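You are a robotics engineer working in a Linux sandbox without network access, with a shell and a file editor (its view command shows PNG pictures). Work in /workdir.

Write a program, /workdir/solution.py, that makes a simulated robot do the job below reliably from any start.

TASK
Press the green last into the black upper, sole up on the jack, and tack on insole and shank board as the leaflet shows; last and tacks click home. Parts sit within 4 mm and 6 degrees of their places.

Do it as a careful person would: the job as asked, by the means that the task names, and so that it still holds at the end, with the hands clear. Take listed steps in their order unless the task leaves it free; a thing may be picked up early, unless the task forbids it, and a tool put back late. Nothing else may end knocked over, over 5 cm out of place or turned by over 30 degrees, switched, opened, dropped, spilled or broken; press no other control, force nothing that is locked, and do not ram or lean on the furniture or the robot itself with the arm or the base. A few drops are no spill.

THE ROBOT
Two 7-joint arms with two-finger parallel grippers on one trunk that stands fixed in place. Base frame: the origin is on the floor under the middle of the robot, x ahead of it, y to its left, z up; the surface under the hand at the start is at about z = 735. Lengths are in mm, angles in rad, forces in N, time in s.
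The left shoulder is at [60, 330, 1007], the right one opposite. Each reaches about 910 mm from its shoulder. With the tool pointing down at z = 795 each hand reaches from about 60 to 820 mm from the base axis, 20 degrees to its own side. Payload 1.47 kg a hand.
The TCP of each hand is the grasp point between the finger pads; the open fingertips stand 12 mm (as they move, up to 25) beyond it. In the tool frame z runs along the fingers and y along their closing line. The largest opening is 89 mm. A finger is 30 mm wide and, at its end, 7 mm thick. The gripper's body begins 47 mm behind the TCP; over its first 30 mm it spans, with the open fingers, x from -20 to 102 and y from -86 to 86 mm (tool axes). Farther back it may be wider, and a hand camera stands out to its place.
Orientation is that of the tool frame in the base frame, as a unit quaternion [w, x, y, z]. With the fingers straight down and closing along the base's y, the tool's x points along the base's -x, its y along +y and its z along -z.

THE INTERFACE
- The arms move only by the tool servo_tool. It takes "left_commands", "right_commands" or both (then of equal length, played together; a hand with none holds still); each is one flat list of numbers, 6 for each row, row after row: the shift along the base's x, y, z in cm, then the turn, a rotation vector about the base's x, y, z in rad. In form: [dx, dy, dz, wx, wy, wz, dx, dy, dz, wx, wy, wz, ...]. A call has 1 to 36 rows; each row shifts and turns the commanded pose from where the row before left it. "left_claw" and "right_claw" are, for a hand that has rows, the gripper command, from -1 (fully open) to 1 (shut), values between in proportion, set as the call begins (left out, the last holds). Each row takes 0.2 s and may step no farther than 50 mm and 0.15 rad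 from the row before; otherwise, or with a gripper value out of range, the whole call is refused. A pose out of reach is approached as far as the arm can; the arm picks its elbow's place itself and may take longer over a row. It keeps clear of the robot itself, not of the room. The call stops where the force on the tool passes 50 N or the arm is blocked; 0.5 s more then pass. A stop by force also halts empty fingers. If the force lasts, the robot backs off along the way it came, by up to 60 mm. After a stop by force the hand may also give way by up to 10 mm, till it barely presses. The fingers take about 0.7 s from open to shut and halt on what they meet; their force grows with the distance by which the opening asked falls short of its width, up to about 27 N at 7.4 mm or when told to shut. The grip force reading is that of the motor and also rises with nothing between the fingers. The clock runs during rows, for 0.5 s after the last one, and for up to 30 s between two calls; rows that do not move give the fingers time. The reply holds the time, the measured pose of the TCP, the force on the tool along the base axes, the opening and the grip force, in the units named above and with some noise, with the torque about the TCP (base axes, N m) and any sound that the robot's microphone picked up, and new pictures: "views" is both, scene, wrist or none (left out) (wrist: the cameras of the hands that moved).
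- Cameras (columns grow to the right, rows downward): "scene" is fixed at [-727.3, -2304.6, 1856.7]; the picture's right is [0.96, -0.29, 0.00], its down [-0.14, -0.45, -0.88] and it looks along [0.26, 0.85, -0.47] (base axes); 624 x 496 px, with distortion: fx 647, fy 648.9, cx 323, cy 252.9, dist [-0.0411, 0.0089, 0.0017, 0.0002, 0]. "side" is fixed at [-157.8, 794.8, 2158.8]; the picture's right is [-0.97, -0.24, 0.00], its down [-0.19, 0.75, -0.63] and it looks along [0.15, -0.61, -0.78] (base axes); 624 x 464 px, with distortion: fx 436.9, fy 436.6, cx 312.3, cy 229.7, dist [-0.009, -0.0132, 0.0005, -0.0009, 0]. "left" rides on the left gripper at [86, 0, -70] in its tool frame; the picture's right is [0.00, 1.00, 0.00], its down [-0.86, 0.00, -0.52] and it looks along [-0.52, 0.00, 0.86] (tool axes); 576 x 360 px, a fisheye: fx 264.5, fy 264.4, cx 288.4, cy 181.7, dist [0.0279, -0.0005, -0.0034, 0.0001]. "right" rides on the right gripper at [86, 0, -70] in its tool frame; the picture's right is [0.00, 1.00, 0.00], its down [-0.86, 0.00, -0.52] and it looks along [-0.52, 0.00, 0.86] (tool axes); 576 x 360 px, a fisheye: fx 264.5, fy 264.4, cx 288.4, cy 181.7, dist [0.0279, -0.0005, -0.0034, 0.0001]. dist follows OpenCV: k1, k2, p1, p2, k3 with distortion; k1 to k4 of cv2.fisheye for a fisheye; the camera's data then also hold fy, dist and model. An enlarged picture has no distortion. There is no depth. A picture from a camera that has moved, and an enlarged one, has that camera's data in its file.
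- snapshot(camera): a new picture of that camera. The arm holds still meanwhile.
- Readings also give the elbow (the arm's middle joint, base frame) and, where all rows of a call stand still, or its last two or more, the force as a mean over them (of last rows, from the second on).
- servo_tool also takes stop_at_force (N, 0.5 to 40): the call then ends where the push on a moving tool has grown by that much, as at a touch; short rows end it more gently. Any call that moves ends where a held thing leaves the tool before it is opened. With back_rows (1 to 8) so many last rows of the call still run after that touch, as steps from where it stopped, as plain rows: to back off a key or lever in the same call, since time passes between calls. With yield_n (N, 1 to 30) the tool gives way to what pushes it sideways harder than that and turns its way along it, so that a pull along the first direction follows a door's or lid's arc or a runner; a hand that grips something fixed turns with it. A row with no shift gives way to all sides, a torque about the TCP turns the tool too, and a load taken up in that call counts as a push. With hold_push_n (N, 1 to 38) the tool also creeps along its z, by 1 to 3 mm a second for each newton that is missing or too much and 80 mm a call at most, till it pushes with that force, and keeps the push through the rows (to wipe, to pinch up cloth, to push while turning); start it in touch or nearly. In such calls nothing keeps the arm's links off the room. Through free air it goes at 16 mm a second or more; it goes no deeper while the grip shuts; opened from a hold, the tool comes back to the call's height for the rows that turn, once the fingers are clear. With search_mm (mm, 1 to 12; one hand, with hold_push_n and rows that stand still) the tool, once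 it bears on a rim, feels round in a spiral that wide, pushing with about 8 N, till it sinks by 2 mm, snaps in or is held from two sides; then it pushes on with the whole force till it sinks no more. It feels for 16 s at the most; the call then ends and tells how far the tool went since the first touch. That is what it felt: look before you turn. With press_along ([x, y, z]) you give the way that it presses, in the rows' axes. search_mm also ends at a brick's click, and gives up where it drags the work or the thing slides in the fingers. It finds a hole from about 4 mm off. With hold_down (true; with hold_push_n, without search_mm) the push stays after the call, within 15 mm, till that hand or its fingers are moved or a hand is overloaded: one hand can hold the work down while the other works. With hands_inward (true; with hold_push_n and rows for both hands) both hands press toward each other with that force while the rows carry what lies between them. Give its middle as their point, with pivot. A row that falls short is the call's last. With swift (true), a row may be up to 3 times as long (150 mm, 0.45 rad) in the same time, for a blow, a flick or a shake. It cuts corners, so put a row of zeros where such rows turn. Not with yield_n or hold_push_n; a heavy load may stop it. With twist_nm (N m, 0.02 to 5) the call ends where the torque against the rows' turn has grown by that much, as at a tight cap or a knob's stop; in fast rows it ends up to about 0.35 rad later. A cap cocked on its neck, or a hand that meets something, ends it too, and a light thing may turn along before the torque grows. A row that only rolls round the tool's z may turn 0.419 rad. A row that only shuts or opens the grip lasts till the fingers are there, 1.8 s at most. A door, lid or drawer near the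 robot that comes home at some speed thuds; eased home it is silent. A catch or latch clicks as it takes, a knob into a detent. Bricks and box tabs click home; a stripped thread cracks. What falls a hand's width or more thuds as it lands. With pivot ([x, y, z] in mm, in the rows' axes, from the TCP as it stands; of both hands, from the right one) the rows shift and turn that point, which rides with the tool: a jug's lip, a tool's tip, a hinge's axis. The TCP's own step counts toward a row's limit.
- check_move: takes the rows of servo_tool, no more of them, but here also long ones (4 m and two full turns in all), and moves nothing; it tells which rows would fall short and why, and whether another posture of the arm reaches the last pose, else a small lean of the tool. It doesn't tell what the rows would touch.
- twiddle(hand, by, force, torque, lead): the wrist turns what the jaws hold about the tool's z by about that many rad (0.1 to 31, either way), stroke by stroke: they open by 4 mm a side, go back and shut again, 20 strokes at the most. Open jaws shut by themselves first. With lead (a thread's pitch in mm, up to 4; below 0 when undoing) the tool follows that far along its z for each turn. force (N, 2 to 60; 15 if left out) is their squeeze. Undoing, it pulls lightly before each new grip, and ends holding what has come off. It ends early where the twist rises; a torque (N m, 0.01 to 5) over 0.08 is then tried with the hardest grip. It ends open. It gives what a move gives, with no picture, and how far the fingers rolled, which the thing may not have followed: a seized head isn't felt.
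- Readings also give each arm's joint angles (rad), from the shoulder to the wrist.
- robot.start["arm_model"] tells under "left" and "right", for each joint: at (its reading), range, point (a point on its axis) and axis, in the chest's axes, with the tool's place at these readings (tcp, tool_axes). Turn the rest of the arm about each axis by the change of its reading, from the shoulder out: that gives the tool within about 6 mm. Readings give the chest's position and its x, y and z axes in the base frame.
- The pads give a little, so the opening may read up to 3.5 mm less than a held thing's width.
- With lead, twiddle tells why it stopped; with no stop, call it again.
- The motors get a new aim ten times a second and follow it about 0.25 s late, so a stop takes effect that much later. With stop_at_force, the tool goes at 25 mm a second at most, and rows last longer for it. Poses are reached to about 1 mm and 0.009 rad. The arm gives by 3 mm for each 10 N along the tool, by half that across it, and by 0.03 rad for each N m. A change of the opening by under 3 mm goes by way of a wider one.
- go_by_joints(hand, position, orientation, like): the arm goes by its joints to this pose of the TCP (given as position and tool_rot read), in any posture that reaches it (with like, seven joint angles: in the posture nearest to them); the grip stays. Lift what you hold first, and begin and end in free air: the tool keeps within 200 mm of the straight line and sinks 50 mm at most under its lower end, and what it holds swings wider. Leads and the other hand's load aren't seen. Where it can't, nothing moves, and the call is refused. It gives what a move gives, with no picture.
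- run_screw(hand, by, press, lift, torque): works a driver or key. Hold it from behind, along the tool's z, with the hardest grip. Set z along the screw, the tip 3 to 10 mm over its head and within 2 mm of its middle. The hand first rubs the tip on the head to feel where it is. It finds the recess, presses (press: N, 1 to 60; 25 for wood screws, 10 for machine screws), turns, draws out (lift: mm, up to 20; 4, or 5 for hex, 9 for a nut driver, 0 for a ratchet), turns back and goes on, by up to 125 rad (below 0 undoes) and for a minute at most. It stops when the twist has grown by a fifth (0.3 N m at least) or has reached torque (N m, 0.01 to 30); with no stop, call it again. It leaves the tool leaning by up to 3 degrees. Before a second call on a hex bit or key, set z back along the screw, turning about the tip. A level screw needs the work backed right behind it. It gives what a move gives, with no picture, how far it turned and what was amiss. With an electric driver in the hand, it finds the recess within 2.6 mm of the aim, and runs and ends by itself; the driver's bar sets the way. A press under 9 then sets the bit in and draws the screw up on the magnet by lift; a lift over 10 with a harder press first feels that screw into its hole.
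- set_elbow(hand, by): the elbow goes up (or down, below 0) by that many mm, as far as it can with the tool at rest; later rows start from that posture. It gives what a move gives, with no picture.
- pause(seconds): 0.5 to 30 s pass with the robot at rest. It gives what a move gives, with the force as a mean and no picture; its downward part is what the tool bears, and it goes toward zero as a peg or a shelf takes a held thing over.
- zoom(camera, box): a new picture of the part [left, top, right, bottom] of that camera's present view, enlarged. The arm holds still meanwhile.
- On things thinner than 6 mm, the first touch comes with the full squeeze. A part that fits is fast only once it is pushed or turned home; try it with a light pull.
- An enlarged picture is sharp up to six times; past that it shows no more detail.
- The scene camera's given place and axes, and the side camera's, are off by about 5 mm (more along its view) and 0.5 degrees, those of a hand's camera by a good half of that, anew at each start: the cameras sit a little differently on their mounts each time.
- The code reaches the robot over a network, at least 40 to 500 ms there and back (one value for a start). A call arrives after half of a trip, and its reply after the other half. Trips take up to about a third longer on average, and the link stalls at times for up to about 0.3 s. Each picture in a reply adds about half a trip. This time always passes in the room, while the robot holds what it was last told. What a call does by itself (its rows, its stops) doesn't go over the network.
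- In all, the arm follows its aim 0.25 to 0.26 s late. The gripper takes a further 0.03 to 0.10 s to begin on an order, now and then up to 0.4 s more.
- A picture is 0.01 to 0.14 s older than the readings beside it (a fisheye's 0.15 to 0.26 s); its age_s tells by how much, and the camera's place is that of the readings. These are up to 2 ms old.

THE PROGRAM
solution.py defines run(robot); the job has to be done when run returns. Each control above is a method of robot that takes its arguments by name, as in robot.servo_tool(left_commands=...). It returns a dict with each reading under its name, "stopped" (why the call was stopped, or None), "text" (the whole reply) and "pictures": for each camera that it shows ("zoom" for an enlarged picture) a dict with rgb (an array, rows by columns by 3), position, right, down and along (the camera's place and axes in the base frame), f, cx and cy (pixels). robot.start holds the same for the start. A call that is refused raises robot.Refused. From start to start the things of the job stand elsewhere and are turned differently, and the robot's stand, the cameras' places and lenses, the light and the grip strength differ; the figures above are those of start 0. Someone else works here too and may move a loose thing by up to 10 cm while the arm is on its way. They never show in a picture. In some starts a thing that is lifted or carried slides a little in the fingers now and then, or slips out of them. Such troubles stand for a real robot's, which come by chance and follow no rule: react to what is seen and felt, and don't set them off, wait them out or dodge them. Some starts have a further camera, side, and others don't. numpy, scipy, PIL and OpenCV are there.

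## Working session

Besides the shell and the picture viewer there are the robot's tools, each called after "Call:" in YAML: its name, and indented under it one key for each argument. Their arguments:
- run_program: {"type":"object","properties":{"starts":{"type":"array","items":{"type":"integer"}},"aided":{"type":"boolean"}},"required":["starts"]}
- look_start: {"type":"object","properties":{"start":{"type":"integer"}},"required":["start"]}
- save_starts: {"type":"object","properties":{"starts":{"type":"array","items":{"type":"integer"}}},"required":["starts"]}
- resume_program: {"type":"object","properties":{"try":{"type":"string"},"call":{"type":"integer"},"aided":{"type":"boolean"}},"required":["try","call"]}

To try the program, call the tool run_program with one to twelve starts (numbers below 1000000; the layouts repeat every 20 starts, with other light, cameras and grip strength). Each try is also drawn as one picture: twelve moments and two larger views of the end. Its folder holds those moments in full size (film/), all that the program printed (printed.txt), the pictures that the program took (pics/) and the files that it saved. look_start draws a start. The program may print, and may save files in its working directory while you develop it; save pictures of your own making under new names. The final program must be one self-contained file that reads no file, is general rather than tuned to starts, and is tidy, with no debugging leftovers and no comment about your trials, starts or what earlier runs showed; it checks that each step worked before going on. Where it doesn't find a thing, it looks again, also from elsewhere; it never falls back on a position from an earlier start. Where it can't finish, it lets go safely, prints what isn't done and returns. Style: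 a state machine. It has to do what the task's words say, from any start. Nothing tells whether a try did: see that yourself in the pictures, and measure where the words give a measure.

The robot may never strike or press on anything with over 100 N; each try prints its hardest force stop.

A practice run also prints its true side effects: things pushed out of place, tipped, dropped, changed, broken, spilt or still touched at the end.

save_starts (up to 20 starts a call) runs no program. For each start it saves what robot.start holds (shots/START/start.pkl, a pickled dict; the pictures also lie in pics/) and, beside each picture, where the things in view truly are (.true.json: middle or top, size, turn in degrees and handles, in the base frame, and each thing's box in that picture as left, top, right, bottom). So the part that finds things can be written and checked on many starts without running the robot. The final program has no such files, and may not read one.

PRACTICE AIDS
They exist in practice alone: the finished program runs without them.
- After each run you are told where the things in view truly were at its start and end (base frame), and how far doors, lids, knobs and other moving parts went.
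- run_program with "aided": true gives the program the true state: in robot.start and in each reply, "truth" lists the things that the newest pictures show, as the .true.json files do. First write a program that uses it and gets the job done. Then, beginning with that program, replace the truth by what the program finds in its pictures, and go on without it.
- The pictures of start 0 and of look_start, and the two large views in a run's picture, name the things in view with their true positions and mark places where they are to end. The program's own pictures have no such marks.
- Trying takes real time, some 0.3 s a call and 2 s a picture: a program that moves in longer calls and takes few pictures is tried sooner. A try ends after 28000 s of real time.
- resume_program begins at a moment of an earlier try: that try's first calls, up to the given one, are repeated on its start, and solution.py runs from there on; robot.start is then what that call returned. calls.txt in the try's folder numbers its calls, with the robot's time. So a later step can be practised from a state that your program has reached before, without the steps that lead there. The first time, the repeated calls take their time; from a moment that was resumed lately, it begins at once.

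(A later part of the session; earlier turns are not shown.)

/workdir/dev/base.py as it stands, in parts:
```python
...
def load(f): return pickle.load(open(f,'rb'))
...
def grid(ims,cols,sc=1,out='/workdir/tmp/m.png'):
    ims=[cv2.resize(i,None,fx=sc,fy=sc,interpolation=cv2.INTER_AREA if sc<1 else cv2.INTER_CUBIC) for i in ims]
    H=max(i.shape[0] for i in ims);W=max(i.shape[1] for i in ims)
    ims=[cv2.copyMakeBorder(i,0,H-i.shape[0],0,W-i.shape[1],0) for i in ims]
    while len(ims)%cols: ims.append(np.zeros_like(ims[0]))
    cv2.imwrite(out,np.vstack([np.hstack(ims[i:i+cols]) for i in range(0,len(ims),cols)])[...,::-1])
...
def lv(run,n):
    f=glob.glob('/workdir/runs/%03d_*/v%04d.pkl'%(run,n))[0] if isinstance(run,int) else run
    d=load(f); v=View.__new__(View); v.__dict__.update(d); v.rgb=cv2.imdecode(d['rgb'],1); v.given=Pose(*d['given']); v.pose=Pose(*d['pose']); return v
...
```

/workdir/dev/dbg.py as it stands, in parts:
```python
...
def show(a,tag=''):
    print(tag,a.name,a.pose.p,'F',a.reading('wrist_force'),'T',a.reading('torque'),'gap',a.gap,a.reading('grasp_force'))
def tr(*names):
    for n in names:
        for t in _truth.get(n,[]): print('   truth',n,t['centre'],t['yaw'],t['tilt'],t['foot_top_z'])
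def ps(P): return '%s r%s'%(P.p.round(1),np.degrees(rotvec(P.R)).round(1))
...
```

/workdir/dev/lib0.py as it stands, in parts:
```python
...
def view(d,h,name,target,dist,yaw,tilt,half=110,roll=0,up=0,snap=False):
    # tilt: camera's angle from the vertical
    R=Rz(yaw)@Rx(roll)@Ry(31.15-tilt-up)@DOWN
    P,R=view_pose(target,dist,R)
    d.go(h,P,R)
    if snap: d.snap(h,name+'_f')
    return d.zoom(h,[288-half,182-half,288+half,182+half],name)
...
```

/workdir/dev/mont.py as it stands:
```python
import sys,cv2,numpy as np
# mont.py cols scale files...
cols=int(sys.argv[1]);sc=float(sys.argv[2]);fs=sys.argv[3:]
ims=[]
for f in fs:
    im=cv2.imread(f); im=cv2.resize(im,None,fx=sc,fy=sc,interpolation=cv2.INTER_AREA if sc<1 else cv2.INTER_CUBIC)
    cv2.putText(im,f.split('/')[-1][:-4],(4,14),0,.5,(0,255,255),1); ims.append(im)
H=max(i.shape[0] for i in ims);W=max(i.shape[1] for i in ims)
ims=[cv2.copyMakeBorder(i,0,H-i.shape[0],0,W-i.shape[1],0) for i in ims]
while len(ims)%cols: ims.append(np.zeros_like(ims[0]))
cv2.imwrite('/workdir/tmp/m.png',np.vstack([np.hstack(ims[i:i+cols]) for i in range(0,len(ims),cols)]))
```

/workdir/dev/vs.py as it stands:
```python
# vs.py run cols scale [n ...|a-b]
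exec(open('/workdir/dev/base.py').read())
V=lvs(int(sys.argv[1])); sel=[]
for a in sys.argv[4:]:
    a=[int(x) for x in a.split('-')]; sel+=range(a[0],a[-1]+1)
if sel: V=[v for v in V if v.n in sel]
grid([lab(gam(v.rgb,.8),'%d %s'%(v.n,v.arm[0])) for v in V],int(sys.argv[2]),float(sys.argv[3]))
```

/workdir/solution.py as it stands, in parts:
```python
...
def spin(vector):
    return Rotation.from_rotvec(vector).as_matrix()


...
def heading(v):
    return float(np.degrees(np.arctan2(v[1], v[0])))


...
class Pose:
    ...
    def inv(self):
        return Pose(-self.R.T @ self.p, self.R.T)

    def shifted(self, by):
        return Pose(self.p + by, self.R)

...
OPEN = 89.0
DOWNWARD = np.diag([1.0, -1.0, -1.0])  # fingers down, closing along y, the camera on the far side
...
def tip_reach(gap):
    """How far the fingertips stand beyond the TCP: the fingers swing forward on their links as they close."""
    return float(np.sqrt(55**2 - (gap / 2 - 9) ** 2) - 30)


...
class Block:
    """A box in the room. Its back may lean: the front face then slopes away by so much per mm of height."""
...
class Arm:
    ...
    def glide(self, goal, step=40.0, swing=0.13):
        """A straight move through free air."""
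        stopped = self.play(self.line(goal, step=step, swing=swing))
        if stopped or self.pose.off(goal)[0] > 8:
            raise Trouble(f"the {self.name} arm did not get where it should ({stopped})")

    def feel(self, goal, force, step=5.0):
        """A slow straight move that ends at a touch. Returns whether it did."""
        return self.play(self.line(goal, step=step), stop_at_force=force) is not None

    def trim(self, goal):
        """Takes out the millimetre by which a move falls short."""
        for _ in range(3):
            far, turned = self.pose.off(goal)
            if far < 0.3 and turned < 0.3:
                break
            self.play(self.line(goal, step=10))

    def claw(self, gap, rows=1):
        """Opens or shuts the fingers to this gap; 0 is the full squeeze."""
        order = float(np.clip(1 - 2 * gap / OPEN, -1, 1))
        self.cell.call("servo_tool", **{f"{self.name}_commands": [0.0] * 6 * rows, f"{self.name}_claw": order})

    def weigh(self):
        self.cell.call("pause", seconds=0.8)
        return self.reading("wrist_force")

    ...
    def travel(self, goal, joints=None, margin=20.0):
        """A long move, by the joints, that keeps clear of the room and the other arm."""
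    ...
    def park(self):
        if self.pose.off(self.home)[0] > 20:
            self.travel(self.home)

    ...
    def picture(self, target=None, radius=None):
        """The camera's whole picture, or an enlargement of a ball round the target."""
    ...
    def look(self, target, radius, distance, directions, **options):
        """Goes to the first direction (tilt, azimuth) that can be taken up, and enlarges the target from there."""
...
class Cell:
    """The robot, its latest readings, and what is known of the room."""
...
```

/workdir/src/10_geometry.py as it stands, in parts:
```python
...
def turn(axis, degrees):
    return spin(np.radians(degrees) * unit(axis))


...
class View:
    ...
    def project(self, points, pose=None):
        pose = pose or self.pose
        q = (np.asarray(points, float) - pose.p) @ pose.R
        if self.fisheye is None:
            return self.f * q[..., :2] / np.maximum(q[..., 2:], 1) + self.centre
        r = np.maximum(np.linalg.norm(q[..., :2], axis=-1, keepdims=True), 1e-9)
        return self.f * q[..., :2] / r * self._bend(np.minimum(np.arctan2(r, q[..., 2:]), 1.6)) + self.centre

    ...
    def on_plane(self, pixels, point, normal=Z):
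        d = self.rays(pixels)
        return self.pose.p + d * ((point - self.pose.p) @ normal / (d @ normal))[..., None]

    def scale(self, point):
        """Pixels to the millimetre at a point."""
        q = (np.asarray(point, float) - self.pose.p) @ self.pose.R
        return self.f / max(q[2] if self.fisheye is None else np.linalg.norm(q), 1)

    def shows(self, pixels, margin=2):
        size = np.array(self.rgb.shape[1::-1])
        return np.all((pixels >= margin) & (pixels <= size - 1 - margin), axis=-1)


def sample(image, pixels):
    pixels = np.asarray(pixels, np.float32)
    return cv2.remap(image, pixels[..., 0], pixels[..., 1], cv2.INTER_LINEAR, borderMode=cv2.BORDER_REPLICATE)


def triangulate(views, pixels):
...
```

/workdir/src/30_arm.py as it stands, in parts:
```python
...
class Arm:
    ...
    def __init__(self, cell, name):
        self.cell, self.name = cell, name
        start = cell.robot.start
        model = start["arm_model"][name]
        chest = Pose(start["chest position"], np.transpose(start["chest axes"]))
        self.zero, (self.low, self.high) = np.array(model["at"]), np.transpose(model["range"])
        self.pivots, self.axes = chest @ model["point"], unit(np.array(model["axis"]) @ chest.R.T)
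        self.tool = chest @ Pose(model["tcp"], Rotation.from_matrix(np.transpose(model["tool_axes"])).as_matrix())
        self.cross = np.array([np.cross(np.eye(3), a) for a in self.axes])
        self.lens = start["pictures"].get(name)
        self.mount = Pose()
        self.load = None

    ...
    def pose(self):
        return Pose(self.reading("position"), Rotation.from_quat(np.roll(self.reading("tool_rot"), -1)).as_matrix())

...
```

Call:
resume_program:
  try: "008_start5"
  call: 137
  aided: true

```text
start 5: the program ran to its end; ended at 288 s after 36 calls; force stops 0; side effects: none; picture: runs/010_start5/film.png
truly, at the start (base frame, mm): moulded upper middle [498.0, 289.0, 773.0], turned 4.0 degrees; punched insole middle [500.0, 20.0, 750.0], turned 0.0 degrees; shank board middle [445.0, -70.0, 750.0], turned 0.0 degrees; tack-holed last middle [451.0, 416.0, 777.0], turned -2.0 degrees; insole tack middle [331.0, 73.0, 741.0], turned -45.0 degrees; insole tack middle [460.0, -149.0, 757.0], turned 92.0 degrees; insole tack middle [557.0, 91.0, 745.0], turned -40.0 degrees; tack block middle [460.0, -149.0, 746.0], turned -88.0 degrees; steel shank strip middle [410.0, -238.0, 750.0], turned 0.0 degrees; insole rest middle [500.0, -15.0, 742.0], turned -90.0 degrees; cork filler middle [535.0, -238.0, 751.0], turned 0.0 degrees; chestnut lift middle [370.0, -325.0, 752.0], turned 0.0 degrees; ribbed heel tip middle [448.0, -325.0, 753.0], turned -90.0 degrees; tan lift middle [524.0, -325.0, 752.0], turned 0.0 degrees; lasting leaflet middle [797.0, 163.0, 868.0], turned -96.0 degrees; soling parts board middle [485.0, -340.0, 742.0], turned -90.0 degrees
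truly, at the end (base frame, mm): moulded upper middle [509.0, 156.0, 820.0], turned 0.0 degrees; punched insole middle [500.0, 20.0, 750.0], turned 0.0 degrees; shank board middle [445.0, -70.0, 750.0], turned 0.0 degrees; tack-holed last middle [509.0, 155.0, 817.0], turned 1.0 degrees; insole tack middle [331.0, 73.0, 741.0], turned -45.0 degrees; insole tack middle [460.0, -149.0, 757.0], turned 92.0 degrees; insole tack middle [557.0, 91.0, 745.0], turned -40.0 degrees; insole rest middle [500.0, -15.0, 742.0], turned -90.0 degrees; chestnut lift middle [370.0, -325.0, 752.0], turned 0.0 degrees; ribbed heel tip middle [448.0, -325.0, 753.0], turned -90.0 degrees; left-foot leather outsole middle [485.0, -430.0, 751.0], turned 0.0 degrees; steel shank strip middle [410.0, -238.0, 750.0], turned 0.0 degrees; soling parts board middle [485.0, -340.0, 742.0], turned -90.0 degrees; tan lift middle [524.0, -325.0, 752.0], turned 0.0 degrees; cork filler middle [535.0, -238.0, 751.0], turned 0.0 degrees; tack block middle [460.0, -149.0, 746.0], turned -88.0 degrees
 156.0, 817.0] 1.0 1 [772.0, 861.0]
   truth moulded upper [510.0, 156.0, 820.0] 0.0 1 [780.0, 860.0]
 right [485.7 159.1 940.4] F [0.4 0.1 0. ] T [0. 0. 0.] gap 0.1 22.8
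   [17 t259 servo_tool] stopped in row 17 (right hand): the force on the tool changed by as much as was asked; the commanded pose now  []
True
 right [467.8 155.3 882.8] F [ 0.6 -0.4 -0.7] T [-0.01 -0.01  0.04] gap 0.1 22.6
   truth tack-holed last [509.0, 156.0, 817.0] 0.0 1 [772.0, 861.0]
   truth moulded upper [510.0, 156.0, 820.0] 0.0 1 [780.0, 860.0]
   [19 t261 servo_tool] stopped in row 5 (right hand): the force on the tool changed by as much as was asked; the commanded pose now l ['heard: snap']
True
 right [467.6 155.1 882.7] F [-0.1 -1.1  0.1] T [-0.01  0.05 -0.01] gap 0.1 22.7
   truth tack-holed last [509.0, 155.0, 817.0] 1.0 0 [775.0, 860.0]
   truth moulded upper [509.0, 156.0, 820.0] 0.0 0 [782.0, 859.0]
   [21 t264 servo_tool] stopped in row 5 (right hand): the force on the tool changed by as much as was asked; the commanded pose now l []
True
 right [467.7 154.8 882.7] F [ 0.4 -1.   1.4] T [0. 0. 0.] gap 0.1 22.3
   truth tack-holed last [509.0, 155.0, 817.0] 1.0 0 [775.0, 860.0]
   truth moulded upper [509.0, 156.0, 820.0] 0.0 0 [782.0, 859.0]
   [23 t267 servo_tool] stopped in row 5 (right hand): the force on the tool changed by as much as was asked; the commanded pose now l []
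True
 right [467.7 154.9 882.7] F [-0.1  0.3  0.8] T [0.   0.01 0.01] gap 0.1 22.5
   truth tack-holed last [509.0, 155.0, 817.0] 1.0 0 [775.0, 860.0]
   truth moulded upper [509.0, 156.0, 820.0] 0.0 0 [782.0, 859.0]
   [25 t269 servo_tool] stopped in row 5 (right hand): the force on the tool changed by as much as was asked; the commanded pose now l []
True
 right [467.7 155.  882.8] F [-1.1  0.2  0.4] T [-0.01  0.05 -0.01] gap 0.1 22.5
   truth tack-holed last [509.0, 155.0, 817.0] 1.0 0 [775.0, 860.0]
   truth moulded upper [509.0, 156.0, 820.0] 0.0 0 [782.0, 859.0]
   [27 t272 servo_tool] stopped in row 5 (right hand): the force on the tool changed by as much as was asked; the commanded pose now l []
True
 right [467.8 155.1 882.7] F [ 0.4 -0.6  1. ] T [ 0.03 -0.02 -0.02] gap 0.1 22.8
   truth tack-holed last [509.0, 155.0, 817.0] 1.0 0 [775.0, 860.0]
   truth moulded upper [509.0, 156.0, 820.0] 0.0 0 [782.0, 859.0]
2.11 times; it has an f, cx and cy of its own
   truth tack-holed last [509.0, 155.0, 817.0] 1.0 0 [775.0, 860.0]
   truth moulded upper [509.0, 156.0, 820.0] 0.0 0 [782.0, 859.0]
```

```bash
cd /workdir; head -24 runs/010_start5/printed.txt | cut -c1-260; python3 dev/vs.py 10 4 0.6
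```

```text
[20.9  4.3 -1.5] r[ 0.7  3.3 -1.1] 0.9083094555873925
   truth tack-holed last [510.0, 156.0, 925.0] 1.0 1 [882.0, 969.0]
[508.66 155.56 926.32] [508.5 155.  968.8] r[ 0.7 -0.2  1.3]
   truth tack-holed last [508.0, 155.0, 865.0] 0.0 0 [822.0, 908.0]
   truth moulded upper [509.0, 154.0, 820.0] 0.0 3 [779.0, 861.0]
 right [485.4 159.4 908.6] F [ 0.  -0.4 -6.1] T [0.01 0.01 0.01] gap 60.5 28.1
   [10 t247 servo_tool] stopped in row 10 (right hand): the force on the tool changed by as much as was asked; the commanded pose now  []
True
 right [486.4 159.3 879.9] F [-0.4  0.8 -4.6] T [ 0.02 -0.03  0.  ] gap 60.5 27.3
   truth tack-holed last [509.0, 155.0, 837.0] -1.0 0 [793.0, 880.0]
   truth moulded upper [509.0, 155.0, 820.0] 0.0 0 [780.0, 859.0]
 right [486.6 159.8 880.7] F [ 0.7 -0.4 -0.5] T [ 0.   -0.01  0.  ] gap 88.5 0.0
   truth tack-holed last [510.0, 156.0, 817.0] 1.0 1 [772.0, 861.0]
   truth moulded upper [510.0, 156.0, 820.0] 0.0 1 [780.0, 860.0]
 right [485.7 159.1 940.4] F [0.4 0.1 0. ] T [0. 0. 0.] gap 0.1 22.8
   [17 t259 servo_tool] stopped in row 17 (right hand): the force on the tool changed by as much as was asked; the commanded pose now  []
True
 right [467.8 155.3 882.8] F [ 0.6 -0.4 -0.7] T [-0.01 -0.01  0.04] gap 0.1 22.6
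   truth tack-holed last [509.0, 156.0, 817.0] 0.0 1 [772.0, 861.0]
   truth moulded upper [510.0, 156.0, 820.0] 0.0 1 [780.0, 860.0]
   [19 t261 servo_tool] stopped in row 5 (right hand): the force on the tool changed by as much as was asked; the commanded pose now l ['heard: snap']
True
 right [467.6 155.1 882.7] F [-0.1 -1.1  0.1] T [-0.01  0.05 -0.01] gap 0.1 22.7
   truth tack-holed last [509.0, 155.0, 817.0] 1.0 0 [775.0, 860.0]
```

View /workdir/tmp/m.png

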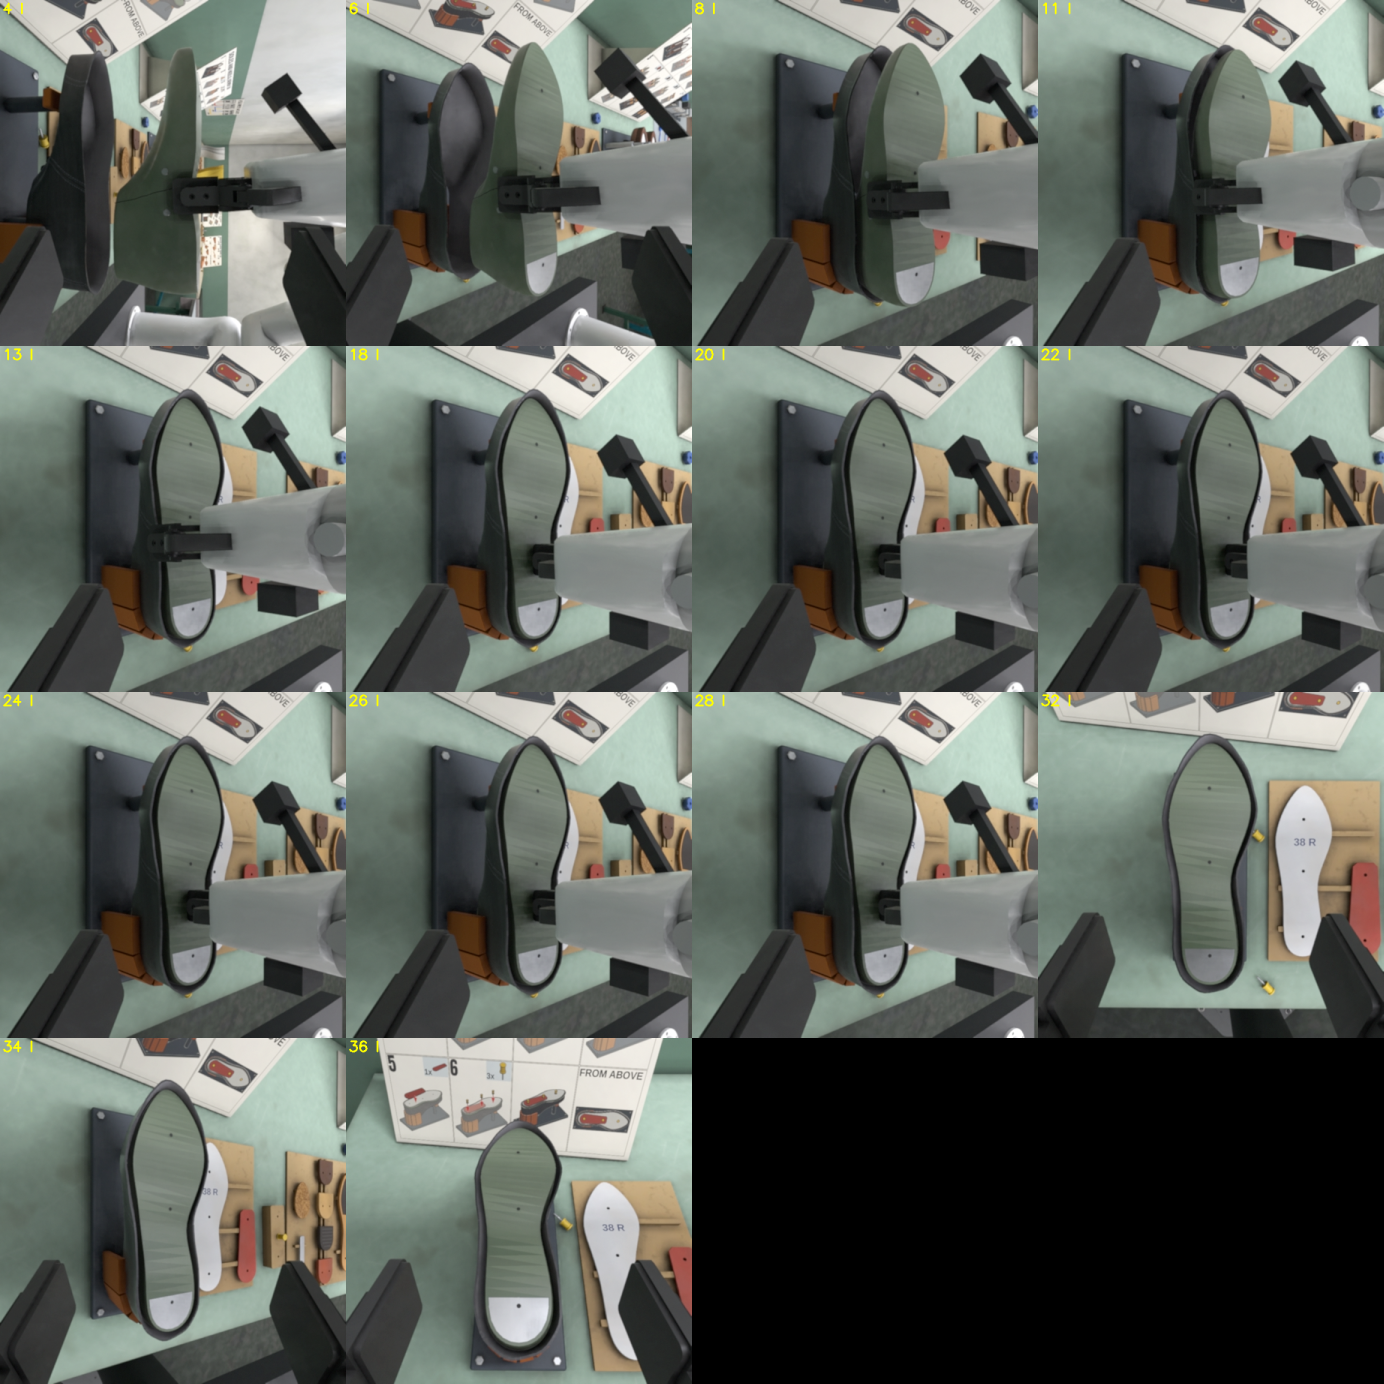

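```bash
cd /workdir; tail -3 runs/010_start5/calls.txt; cat dev/geo.py | tail -22
cat > dev/e7.py <<'E'
def run(robot):
    c=Cell(robot); L,R=c.left,c.right
    k=[2.12,1.43,3.44,-0.21,0.23,-0.2,-2.11,-0.25,8.04,-0.24,0.17,-0.33]
    R.mount=Pose(k[:3],spin(np.radians(k[3:6]))); L.mount=Pose(k[6:9],spin(np.radians(k[9:])))
    goal=Pose([509,155,859],DOWNWARD)
    c.blocks['jack']=[Block(goal,(-135,135),(-55,55),(0,130))]
    L.park()
    R.travel(Pose(goal.p+[-35,0,60],DOWNWARD)); R.claw(66)
    R.glide(Pose(goal.p+[-35,0,26],DOWNWARD))
    R.picture()
    for x in(-95,0,75): R.picture(goal.p+[x,0,0],12)
    R.glide(Pose(goal.p+[-35,0,100],DOWNWARD))
    I=np.array([500,20,752.])
    R.travel(Pose(I+[-35,0,80],DOWNWARD)); R.glide(Pose(I+[-35,3.5,26],DOWNWARD)); R.picture()
    for x in(-95,0,75): R.picture(I+[x,0,0],12)
    S=np.array([445,-70,752.])
    R.glide(Pose(S+[-35,0,60],DOWNWARD));R.glide(Pose(S+[-10,0,28],DOWNWARD)); R.picture()
    for x in(-44.5,50.3): R.picture(S+[x,0,0],12)
    R.glide(Pose(S+[-35,0,100],DOWNWARD)); R.claw(OPEN)
    R.look(np.array([331,73,741.]),25,170,[(0,0)])
    R.look(np.array([331,73,741.]),25,170,[(50,135),(40,135),(30,135)])
    R.look(np.array([460,-149,760.]),30,190,[(60,180),(50,180),(40,180)])
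    R.look(np.array([480,-20,745.]),130,260,[(55,-90),(45,-90)])
E
cat src/*.py dev/dbg.py dev/e7.py > solution.py
```

```text
171 282.9 s zoom
172 287.3 s go_by_joints
173 287.7 s zoom
    A,p=camRt(c,corr); uv=np.asarray(uv,float)
    d=np.stack([(uv[...,0]-c['cx'])/c['f'],(uv[...,1]-c['cy'])/c['f'],np.ones(uv.shape[:-1])],-1)@A.T
    return p,d/np.linalg.norm(d,axis=-1,keepdims=True)
def onz(c,uv,z,corr=None):
    p,d=ray(c,uv,corr); return p+d*((z-p[2])/d[...,2:3])
def tri(cs,uvs,corrs=None):
    M=np.zeros((3,3));b=np.zeros(3)
    for i,(c,uv) in enumerate(zip(cs,uvs)):
        p,d=ray(c,uv,None if corrs is None else corrs[i]); Q=np.eye(3)-np.outer(d,d); M+=Q;b+=Q@p
    return np.linalg.solve(M,b)
def dark_spot(c,uv,rad):
    g=c['rgb'][...,0].astype(float); u,v=np.round(uv).astype(int)
    for it in range(3):
        r=rad if it==0 else 8
        if u-r<0 or v-r<0 or u+r>=g.shape[1] or v+r>=g.shape[0]: return None
        w=g[v-r:v+r+1,u-r:u+r+1]; bg=np.median(w)
        if it==0:
            j=np.unravel_index(cv2.GaussianBlur(w,(0,0),1.5).argmin(),w.shape); u,v=u-r+j[1],v-r+j[0]; continue
        m=np.clip((bg-w)/bg-0.2,0,0.45)
        if m.max()<0.2: return None
        yy,xx=np.mgrid[-r:r+1,-r:r+1]; cu,cv_=u+(m*xx).sum()/m.sum(),v+(m*yy).sum()/m.sum(); u,v=int(round(cu)),int(round(cv_))
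    return np.array([cu,cv_])
```

Call:
resume_program:
  try: "010_start5"
  call: 173
  aided: true

```text
start 5: the program ran to its end; ended at 338 s after 33 calls; force stops 0; side effects: none; picture: runs/011_start5/film.png
truly, at the start (base frame, mm): moulded upper middle [498.0, 289.0, 773.0], turned 4.0 degrees; punched insole middle [500.0, 20.0, 750.0], turned 0.0 degrees; shank board middle [445.0, -70.0, 750.0], turned 0.0 degrees; tack-holed last middle [451.0, 416.0, 777.0], turned -2.0 degrees; insole tack middle [331.0, 73.0, 741.0], turned -45.0 degrees; insole tack middle [460.0, -149.0, 757.0], turned 92.0 degrees; insole tack middle [557.0, 91.0, 745.0], turned -40.0 degrees; tack block middle [460.0, -149.0, 746.0], turned -88.0 degrees; steel shank strip middle [410.0, -238.0, 750.0], turned 0.0 degrees; insole rest middle [500.0, -15.0, 742.0], turned -90.0 degrees; cork filler middle [535.0, -238.0, 751.0], turned 0.0 degrees; chestnut lift middle [370.0, -325.0, 752.0], turned 0.0 degrees; ribbed heel tip middle [448.0, -325.0, 753.0], turned -90.0 degrees; tan lift middle [524.0, -325.0, 752.0], turned 0.0 degrees; lasting leaflet middle [797.0, 163.0, 868.0], turned -96.0 degrees; soling parts board middle [485.0, -340.0, 742.0], turned -90.0 degrees
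truly, at the end (base frame, mm): moulded upper middle [510.0, 156.0, 820.0], turned 0.0 degrees; punched insole middle [500.0, 20.0, 750.0], turned 0.0 degrees; shank board middle [445.0, -70.0, 750.0], turned 0.0 degrees; tack-holed last middle [510.0, 156.0, 817.0], turned 1.0 degrees; insole tack middle [331.0, 73.0, 741.0], turned -45.0 degrees; insole tack middle [460.0, -149.0, 757.0], turned 92.0 degrees; insole tack middle [557.0, 91.0, 745.0], turned -40.0 degrees; tack block middle [460.0, -149.0, 746.0], turned -88.0 degrees; steel shank strip middle [410.0, -238.0, 750.0], turned 0.0 degrees; cork filler middle [535.0, -238.0, 751.0], turned 0.0 degrees; insole rest middle [500.0, -15.0, 742.0], turned -90.0 degrees; ribbed heel tip middle [448.0, -325.0, 753.0], turned -90.0 degrees; chestnut lift middle [370.0, -325.0, 752.0], turned 0.0 degrees; tan lift middle [524.0, -325.0, 752.0], turned 0.0 degrees; soling parts board middle [485.0, -340.0, 742.0], turned -90.0 degrees; dark lift middle [602.0, -325.0, 752.0], turned 0.0 degrees
```

```bash
cd /workdir; python3 dev/vs.py 11 5 0.55
```

```text
(no output)
```

View /workdir/tmp/m.png

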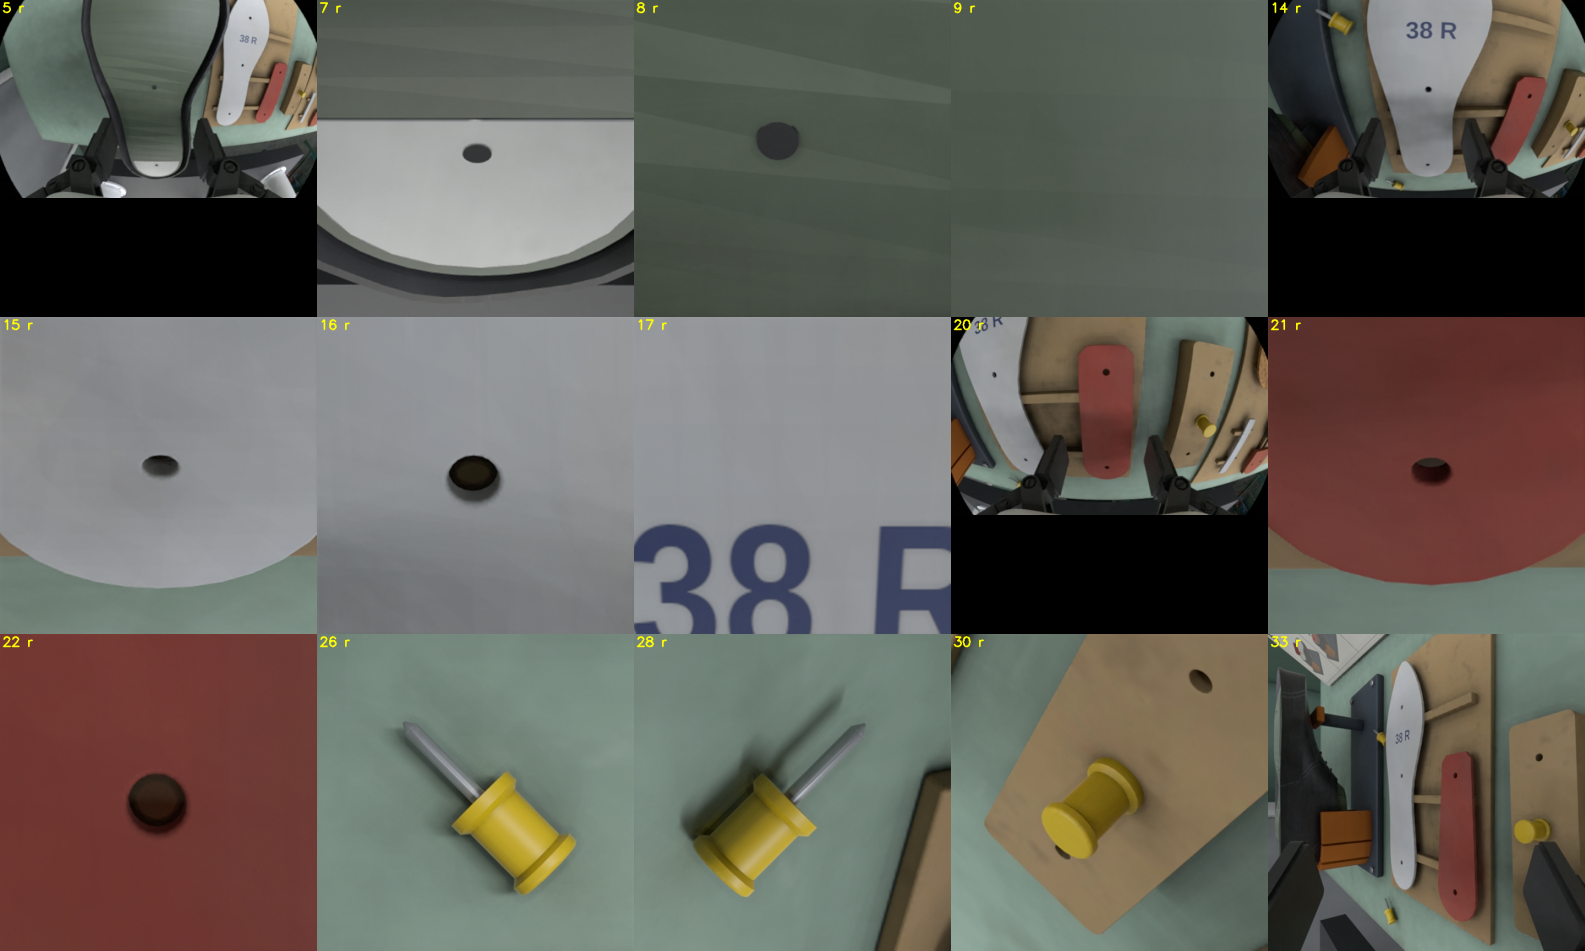

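```bash
cd /workdir; cat > src/21_spots.py <<'E'

def flat_patch(view, pose, reach, grain):
    """The picture as it lies on the pose's xy plane: offsets along both axes, the pixels, and their colours."""
    offsets = np.arange(-reach, reach + grain / 2, grain)
    pixels = view.project(pose.p + offsets[:, None, None] * pose.R[:, 0] + offsets[None, :, None] * pose.R[:, 1])
    blur = max(0.5, 0.5 * grain * view.scale(pose.p))
    return offsets, pixels, sample(cv2.GaussianBlur(view.rgb, (0, 0), blur), pixels)


def find_spot(view, point, leeway=3.0, radius=2.0):
    """The pixel of the round spot (a hole, a bolt's head) that lies on a level face near the point, or None."""
    grain = radius / 6
    offsets, pixels, patch = flat_patch(view, Pose(point), leeway + 3.5 * radius, grain)
    contrast = np.linalg.norm(np.log((patch + 8.0) / (cv2.medianBlur(patch, 33) + 8.0)), axis=-1).astype(np.float32)
    away = np.hypot(*np.mgrid[-11:12, -11:12])
    kernel = (away < 5.5) / (away < 5.5).sum() - ((away > 8) & (away < 11)) / ((away > 8) & (away < 11)).sum()
    score = cv2.filter2D(np.minimum(contrast, 0.6), -1, kernel)
    score[(np.hypot(offsets[:, None], offsets) > leeway) | ~view.shows(pixels, 2 * radius * view.scale(point))] = 0
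    if score.max() < 0.2:
        return None
    middle = offsets[list(np.unravel_index(score.argmax(), score.shape))]
    places = np.stack(np.meshgrid(offsets, offsets, indexing="ij"), -1)
    for _ in range(4):
        away = np.linalg.norm(places - middle, axis=-1) / radius
        level = max(np.percentile(contrast[away < 0.7], 20), 0.15)
        weight = np.clip(2 * contrast / level - 0.5, 0, 1) * (away < 1.6)
        middle = (places * weight[..., None]).sum((0, 1)) / weight.sum()
    size = np.sqrt(weight.sum() / np.pi) / 6
    return view.project(point + np.r_[middle, 0]) if 0.55 < size < 1.45 else None
E
cat > tmp/t1.py <<'E'
exec(open('/workdir/dev/base.py').read())
src=open('/workdir/src/21_spots.py').read().replace("    return view.project(point + np.r_","    print('   size',round(size*radius*2,2),'score',round(score.max(),2),end=' ')\n    return view.project(point + np.r_")
exec(src)
G=np.array([509,155,859.])
for x in(-95,0,75):
    vs=[lv(10,n) for n in(32,34,36)]
    px=[find_spot(v,G+[x,0,0],5) for v in vs]
    P=triangulate(vs,px); print(P,[ (v.project(P)-p)/v.scale(P) for v,p in zip(vs,px)])
for n,x in((7,-95),(8,0)):
    v=lv(11,n); p=find_spot(v,G+[x,0,0],5); print(v.on_plane(p,G))
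I=np.array([500,20,752.]);S=np.array([445,-70,752.])
for n,P in((15,I+[-95,0,0]),(16,I),(21,S+[-44.5,0,0]),(22,S+[50.3,0,0]),(14,I),(20,S+[50.3,0,0])):
    v=lv(11,n); p=find_spot(v,P,5); print(v.on_plane(p,P))
st=load('/workdir/shots/5/start.pkl'); print(np.array(st['arm_model']['right']['range']))
v=lv(11,26); im=v.rgb.copy()
T=Pose([331,73,741],turn(Z,45))
o,px,pa=flat_patch(v,T,20,0.05); pa=np.ascontiguousarray(pa.transpose(1,0,2))
for k in range(0,800,100): pa[k,::4]=255; pa[::4,k]=255
grid([pa],1)
E
python3 tmp/t1.py
```

```text
   size 3.53 score 0.52    size 3.65 score 0.54    size 3.4 score 0.57 [417.25 154.76 860.88] [array([-0.19,  0.11]), array([ 0.02, -0.15]), array([0.15, 0.03])]
   size 3.56 score 0.46    size 3.63 score 0.47    size 3.65 score 0.5 [511.74 155.61 858.06] [array([-0.09,  0.1 ]), array([ 0.04, -0.14]), array([0.05, 0.04])]
   size 3.82 score 0.47    size 3.91 score 0.46    size 4.05 score 0.46 [585.82 156.39 860.23] [array([-0.09,  0.1 ]), array([ 0.13, -0.2 ]), array([0.  , 0.13])]
   size 3.74 score 0.59 [416.09 154.63 859.  ]
   size 3.78 score 0.52 [511.96 155.77 859.  ]
   size 4.41 score 0.56 [407.49  19.59 752.  ]
   size 4.23 score 0.55 [500.82  19.93 752.  ]
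   size 4.41 score 0.55 [401.93 -70.24 752.  ]
   size 4.75 score 0.57 [495.27 -69.92 752.  ]
   size 3.75 score 0.53 [500.89  20.12 752.  ]
   size 4.33 score 0.54 [495.31 -69.61 752.  ]
[[-3.05  3.05]
 [-2.02  2.06]
 [-3.05  3.05]
 [-0.05  3.16]
 [-3.05  3.05]
 [-1.66  3.11]
 [-3.05  3.05]]
```

View /workdir/tmp/m.png

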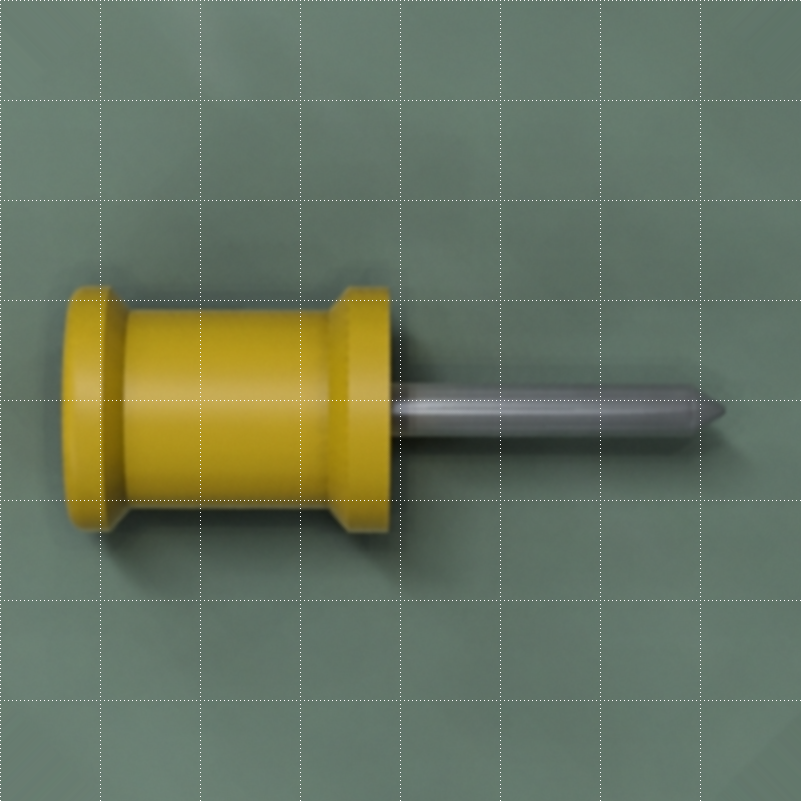

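```bash
cd /workdir
cat > dev/e8.py <<'E'
def holes(arm,waist,yaw=0,lee=4):
    out=[]
    for x in(0,-95):
        p=waist+turn(Z,yaw)@[x,0,0]; v=arm.picture(p,22); u=find_spot(v,p,lee)
        out.append(v.on_plane(u,p))
    return Pose(out[0],turn(Z,heading(out[0]-out[1])))
def run(robot):
    c=Cell(robot); L,R=c.left,c.right
    k=[2.12,1.43,3.44,-0.21,0.23,-0.2,-2.11,-0.25,8.04,-0.24,0.17,-0.33]
    R.mount=Pose(k[:3],spin(np.radians(k[3:6]))); L.mount=Pose(k[6:9],spin(np.radians(k[9:])))
    goal=Pose([509,155,859],DOWNWARD)
    c.blocks['jack']=[Block(goal,(-135,135),(-55,55),(0,130))]
    L.park()
    R.travel(Pose([330,-60,800],DOWNWARD))
    for g in(89,76,62,50,40,25,12,0):
        R.claw(g); R.glide(Pose([330,-60,735+tip_reach(g)+4],DOWNWARD)); R.feel(Pose([330,-60,735],DOWNWARD),2,step=2)
        print('gap',g,R.gap,'reach',R.pose.p[2]-735,tip_reach(R.gap),R.weigh(),R.pose.p[2]-735); R.glide(R.pose.shifted([0,0,15]))
    top=859
    for name,W,gy,wid in(('punched insole',[500.8,20,752.],3.5,50),('shank board',[495.3,-70,752.],0,42)):
        grip=Pose([-35,gy,tip_reach(wid)-3.3],DOWNWARD)
        R.claw(wid+14)
        S=Pose([511.8,155.6,top],turn(Z,.6))
        over=S.shifted([0,0,3+4])@grip
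        R.travel(over.shifted([0,0,50])); R.glide(over); R.trim(over)
        S=holes(R,S.p,.6); print('seat',ps(S))
        R.glide(over.shifted([0,0,50]))
        P=Pose(W); R.travel((P@grip).shifted([0,0,60])); R.glide((P@grip).shifted([0,0,8]))
        P=holes(R,P.p); print('sheet',ps(P))
        R.glide((P@grip).shifted([0,0,6]))
        t=R.feel((P@grip).shifted([0,0,-3]),2,step=2); show(R,str(t)); print('tips at',R.pose.p[2]-tip_reach(R.gap))
        R.trim(Pose([*(P@grip).p[:2],R.pose.p[2]+tip_reach(wid)-tip_reach(R.gap)+.3],(P@grip).R))
        R.claw(0); show(R,'shut'); z0=R.pose.p[2]; R.glide(R.pose.shifted([0,0,30]),step=10); show(R)
        held=R.pose.inv@holes(R,P.p+[0,0,R.pose.p[2]-z0]); print('held',ps(held)); tr(name)
        R.glide(R.pose.shifted([0,0,130]),step=30); 
        over=S.shifted([0,0,3+4])@held.inv
        R.glide(over.shifted([0,0,30]),step=30); R.glide(over); R.trim(over)
        Q=R.pose@held; held=R.pose.inv@holes(R,Q.p,heading(Q.R[:,0])); print('held',ps(held)); tr(name)
        over=S.shifted([0,0,3+4])@held.inv; R.trim(over)
        L.look(goal.p,140,260,[(70,90),(60,90)])
        t=R.feel(over.shifted([0,0,-8]),2,step=1); show(R,str(t)); print(ps(R.pose@held)); L.picture(goal.p,140)
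        print('down',ps(holes(R,S.p+[0,0,3],.6)))
        R.claw(wid+10); print('free',ps(holes(R,S.p+[0,0,3],.6))); tr(name,'tack-holed last'); L.picture(goal.p,140)
        R.glide(R.pose.shifted([0,0,60])); top+=3; L.park()
    R.park()
    for x in(-95,0,75): L.look(S.p+[x,0,0],15,170,[(0,0)])
    L.picture(goal.p,140); tr('punched insole','shank board','tack-holed last')
E
cat src/*.py dev/dbg.py dev/e8.py > solution.py
```

```text
(no output)
```

Call:
resume_program:
  try: "010_start5"
  call: 173
  aided: true

```text
start 5: the program crashed; ended at 387 s after 66 calls; force stops 0; side effects: none; picture: runs/012_start5/film.png
truly, at the start (base frame, mm): moulded upper middle [498.0, 289.0, 773.0], turned 4.0 degrees; punched insole middle [500.0, 20.0, 750.0], turned 0.0 degrees; shank board middle [445.0, -70.0, 750.0], turned 0.0 degrees; tack-holed last middle [451.0, 416.0, 777.0], turned -2.0 degrees; insole tack middle [331.0, 73.0, 741.0], turned -45.0 degrees; insole tack middle [460.0, -149.0, 757.0], turned 92.0 degrees; insole tack middle [557.0, 91.0, 745.0], turned -40.0 degrees; tack block middle [460.0, -149.0, 746.0], turned -88.0 degrees; steel shank strip middle [410.0, -238.0, 750.0], turned 0.0 degrees; insole rest middle [500.0, -15.0, 742.0], turned -90.0 degrees; cork filler middle [535.0, -238.0, 751.0], turned 0.0 degrees; chestnut lift middle [370.0, -325.0, 752.0], turned 0.0 degrees; ribbed heel tip middle [448.0, -325.0, 753.0], turned -90.0 degrees; tan lift middle [524.0, -325.0, 752.0], turned 0.0 degrees; lasting leaflet middle [797.0, 163.0, 868.0], turned -96.0 degrees; soling parts board middle [485.0, -340.0, 742.0], turned -90.0 degrees
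truly, at the end (base frame, mm): moulded upper middle [510.0, 156.0, 820.0], turned 0.0 degrees; punched insole middle [500.0, 30.0, 750.0], turned 0.0 degrees; shank board middle [445.0, -70.0, 750.0], turned 0.0 degrees; tack-holed last middle [510.0, 156.0, 817.0], turned 1.0 degrees; insole tack middle [331.0, 73.0, 741.0], turned -45.0 degrees; insole tack middle [460.0, -149.0, 757.0], turned 92.0 degrees; insole tack middle [557.0, 91.0, 745.0], turned -40.0 degrees; insole rest middle [500.0, -15.0, 742.0], turned -90.0 degrees; tack block middle [460.0, -149.0, 746.0], turned -88.0 degrees; steel shank strip middle [410.0, -238.0, 750.0], turned 0.0 degrees; cork filler middle [535.0, -238.0, 751.0], turned 0.0 degrees; ribbed heel tip middle [448.0, -325.0, 753.0], turned -90.0 degrees; lasting leaflet middle [797.0, 163.0, 868.0], turned -96.0 degrees; tan lift middle [524.0, -325.0, 752.0], turned 0.0 degrees; chestnut lift middle [370.0, -325.0, 752.0], turned 0.0 degrees; soling parts board middle [485.0, -340.0, 742.0], turned -90.0 degrees
right hand): the force on the tool changed by as much as was asked; the commanded pose now l []
gap 62 61.9 reach 20.799999999999955 20.43012492548477 [0.8 0.6 0.2] 20.799999999999955
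   [20 t321 servo_tool] stopped in row 5 (right hand): the force on the tool changed by as much as was asked; the commanded pose now l []
gap 50 49.9 reach 22.899999999999977 22.636465496839733 [-0.2  0.8  0.4] 22.899999999999977
   [25 t328 servo_tool] stopped in row 5 (right hand): the force on the tool changed by as much as was asked; the commanded pose now l []
gap 40 40.1 reach 24.200000000000045 23.878543966963328 [ 0.1 -0.5  0.1] 24.200000000000045
   [30 t335 servo_tool] stopped in row 5 (right hand): the force on the tool changed by as much as was asked; the commanded pose now l []
gap 25 24.7 reach 25.100000000000023 24.89788247282403 [-0.6 -0.3  0.1] 25.100000000000023
   [35 t343 servo_tool] stopped in row 5 (right hand): the force on the tool changed by as much as was asked; the commanded pose now l []
gap 12 12.0 reach 25.200000000000045 24.918120870983927 [-0.1  0.1  0.6] 25.200000000000045
   [40 t350 servo_tool] stopped in row 5 (right hand): the force on the tool changed by as much as was asked; the commanded pose now l []
gap 0 0.1 reach 24.299999999999955 24.266909806990114 [-0.2 -0.8 -0.5] 24.299999999999955
seat [512.2 156.1 859. ] r[0.  0.  0.8]
sheet [501.  20. 752.] r[0.  0.  0.2]
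False right [465.8  23.3 768.9] F [0.6 0.4 0.9] T [-0.02  0.    0.01] gap 64.0 0.5
tips at 748.9400160128127
shut right [467.3  25.6 776.2] F [0.2 1.6 5.8] T [ 0.05  0.04 -0.01] gap 0.0 22.1
   [66 t386 servo_tool] stopped in row 3 (right hand): the held thing left the tool; the commanded pose is now the measured one []
Traceback (most recent call last):
  File "solution.py", line 749, in run
    R.claw(0); show(R,'shut'); z0=R.pose.p[2]; R.glide(R.pose.shifted([0,0,30]),step=10); show(R)
                                               ~~~~~~~^^^^^^^^^^^^^^^^^^^^^^^^^^^^^^^^^^
  File "solution.py", line 555, in glide
    raise Trouble(f"the {self.name} arm did not get where it should ({stopped})")
<run_path>.Trouble: the right arm did not get where it should (stopped in row 3 (right hand): the held thing left the tool; the commanded pose is now the measured one)
```

```bash
cd /workdir; grep -v '^   \[' runs/012_start5/printed.txt | head -4; python3 dev/mont.py 3 0.8 $(ls runs/012_start5/film/*.png | tail -3) ; ls runs/012_start5/film/ runs/012_start5; tail -12 runs/012_start5/calls.txt
```

```text
gap 89 89.1 reach 12.5 11.966623643080943 [-0.1  1.  -0.4] 12.5
gap 76 76.2 reach 17.200000000000045 16.671083124350133 [0.1 0.1 0.8] 17.200000000000045
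gap 62 61.9 reach 20.799999999999955 20.43012492548477 [0.8 0.6 0.2] 20.799999999999955
gap 50 49.9 reach 22.899999999999977 22.636465496839733 [-0.2  0.8  0.4] 22.899999999999977
runs/012_start5:
calls.txt
film
film.png
pics
printed.txt
solution.py
v0052.pkl
v0053.pkl
v0058.pkl
v0059.pkl

runs/012_start5/film/:
00_286s.png
01_302s.png
02_302s.png
03_319s.png
04_319s.png
05_337s.png
06_337s.png
07_356s.png
08_356s.png
09_376s.png
10_376s.png
11_387s.png
228 371.6 s go_by_joints
229 373.7 s go_by_joints
230 375.0 s servo_tool
231 375.5 s zoom
232 376.1 s zoom
233 377.5 s servo_tool
234 380.0 s servo_tool
235 381.1 s servo_tool
236 382.2 s servo_tool
237 383.4 s servo_tool
238 385.1 s servo_tool
239 386.5 s servo_tool
```

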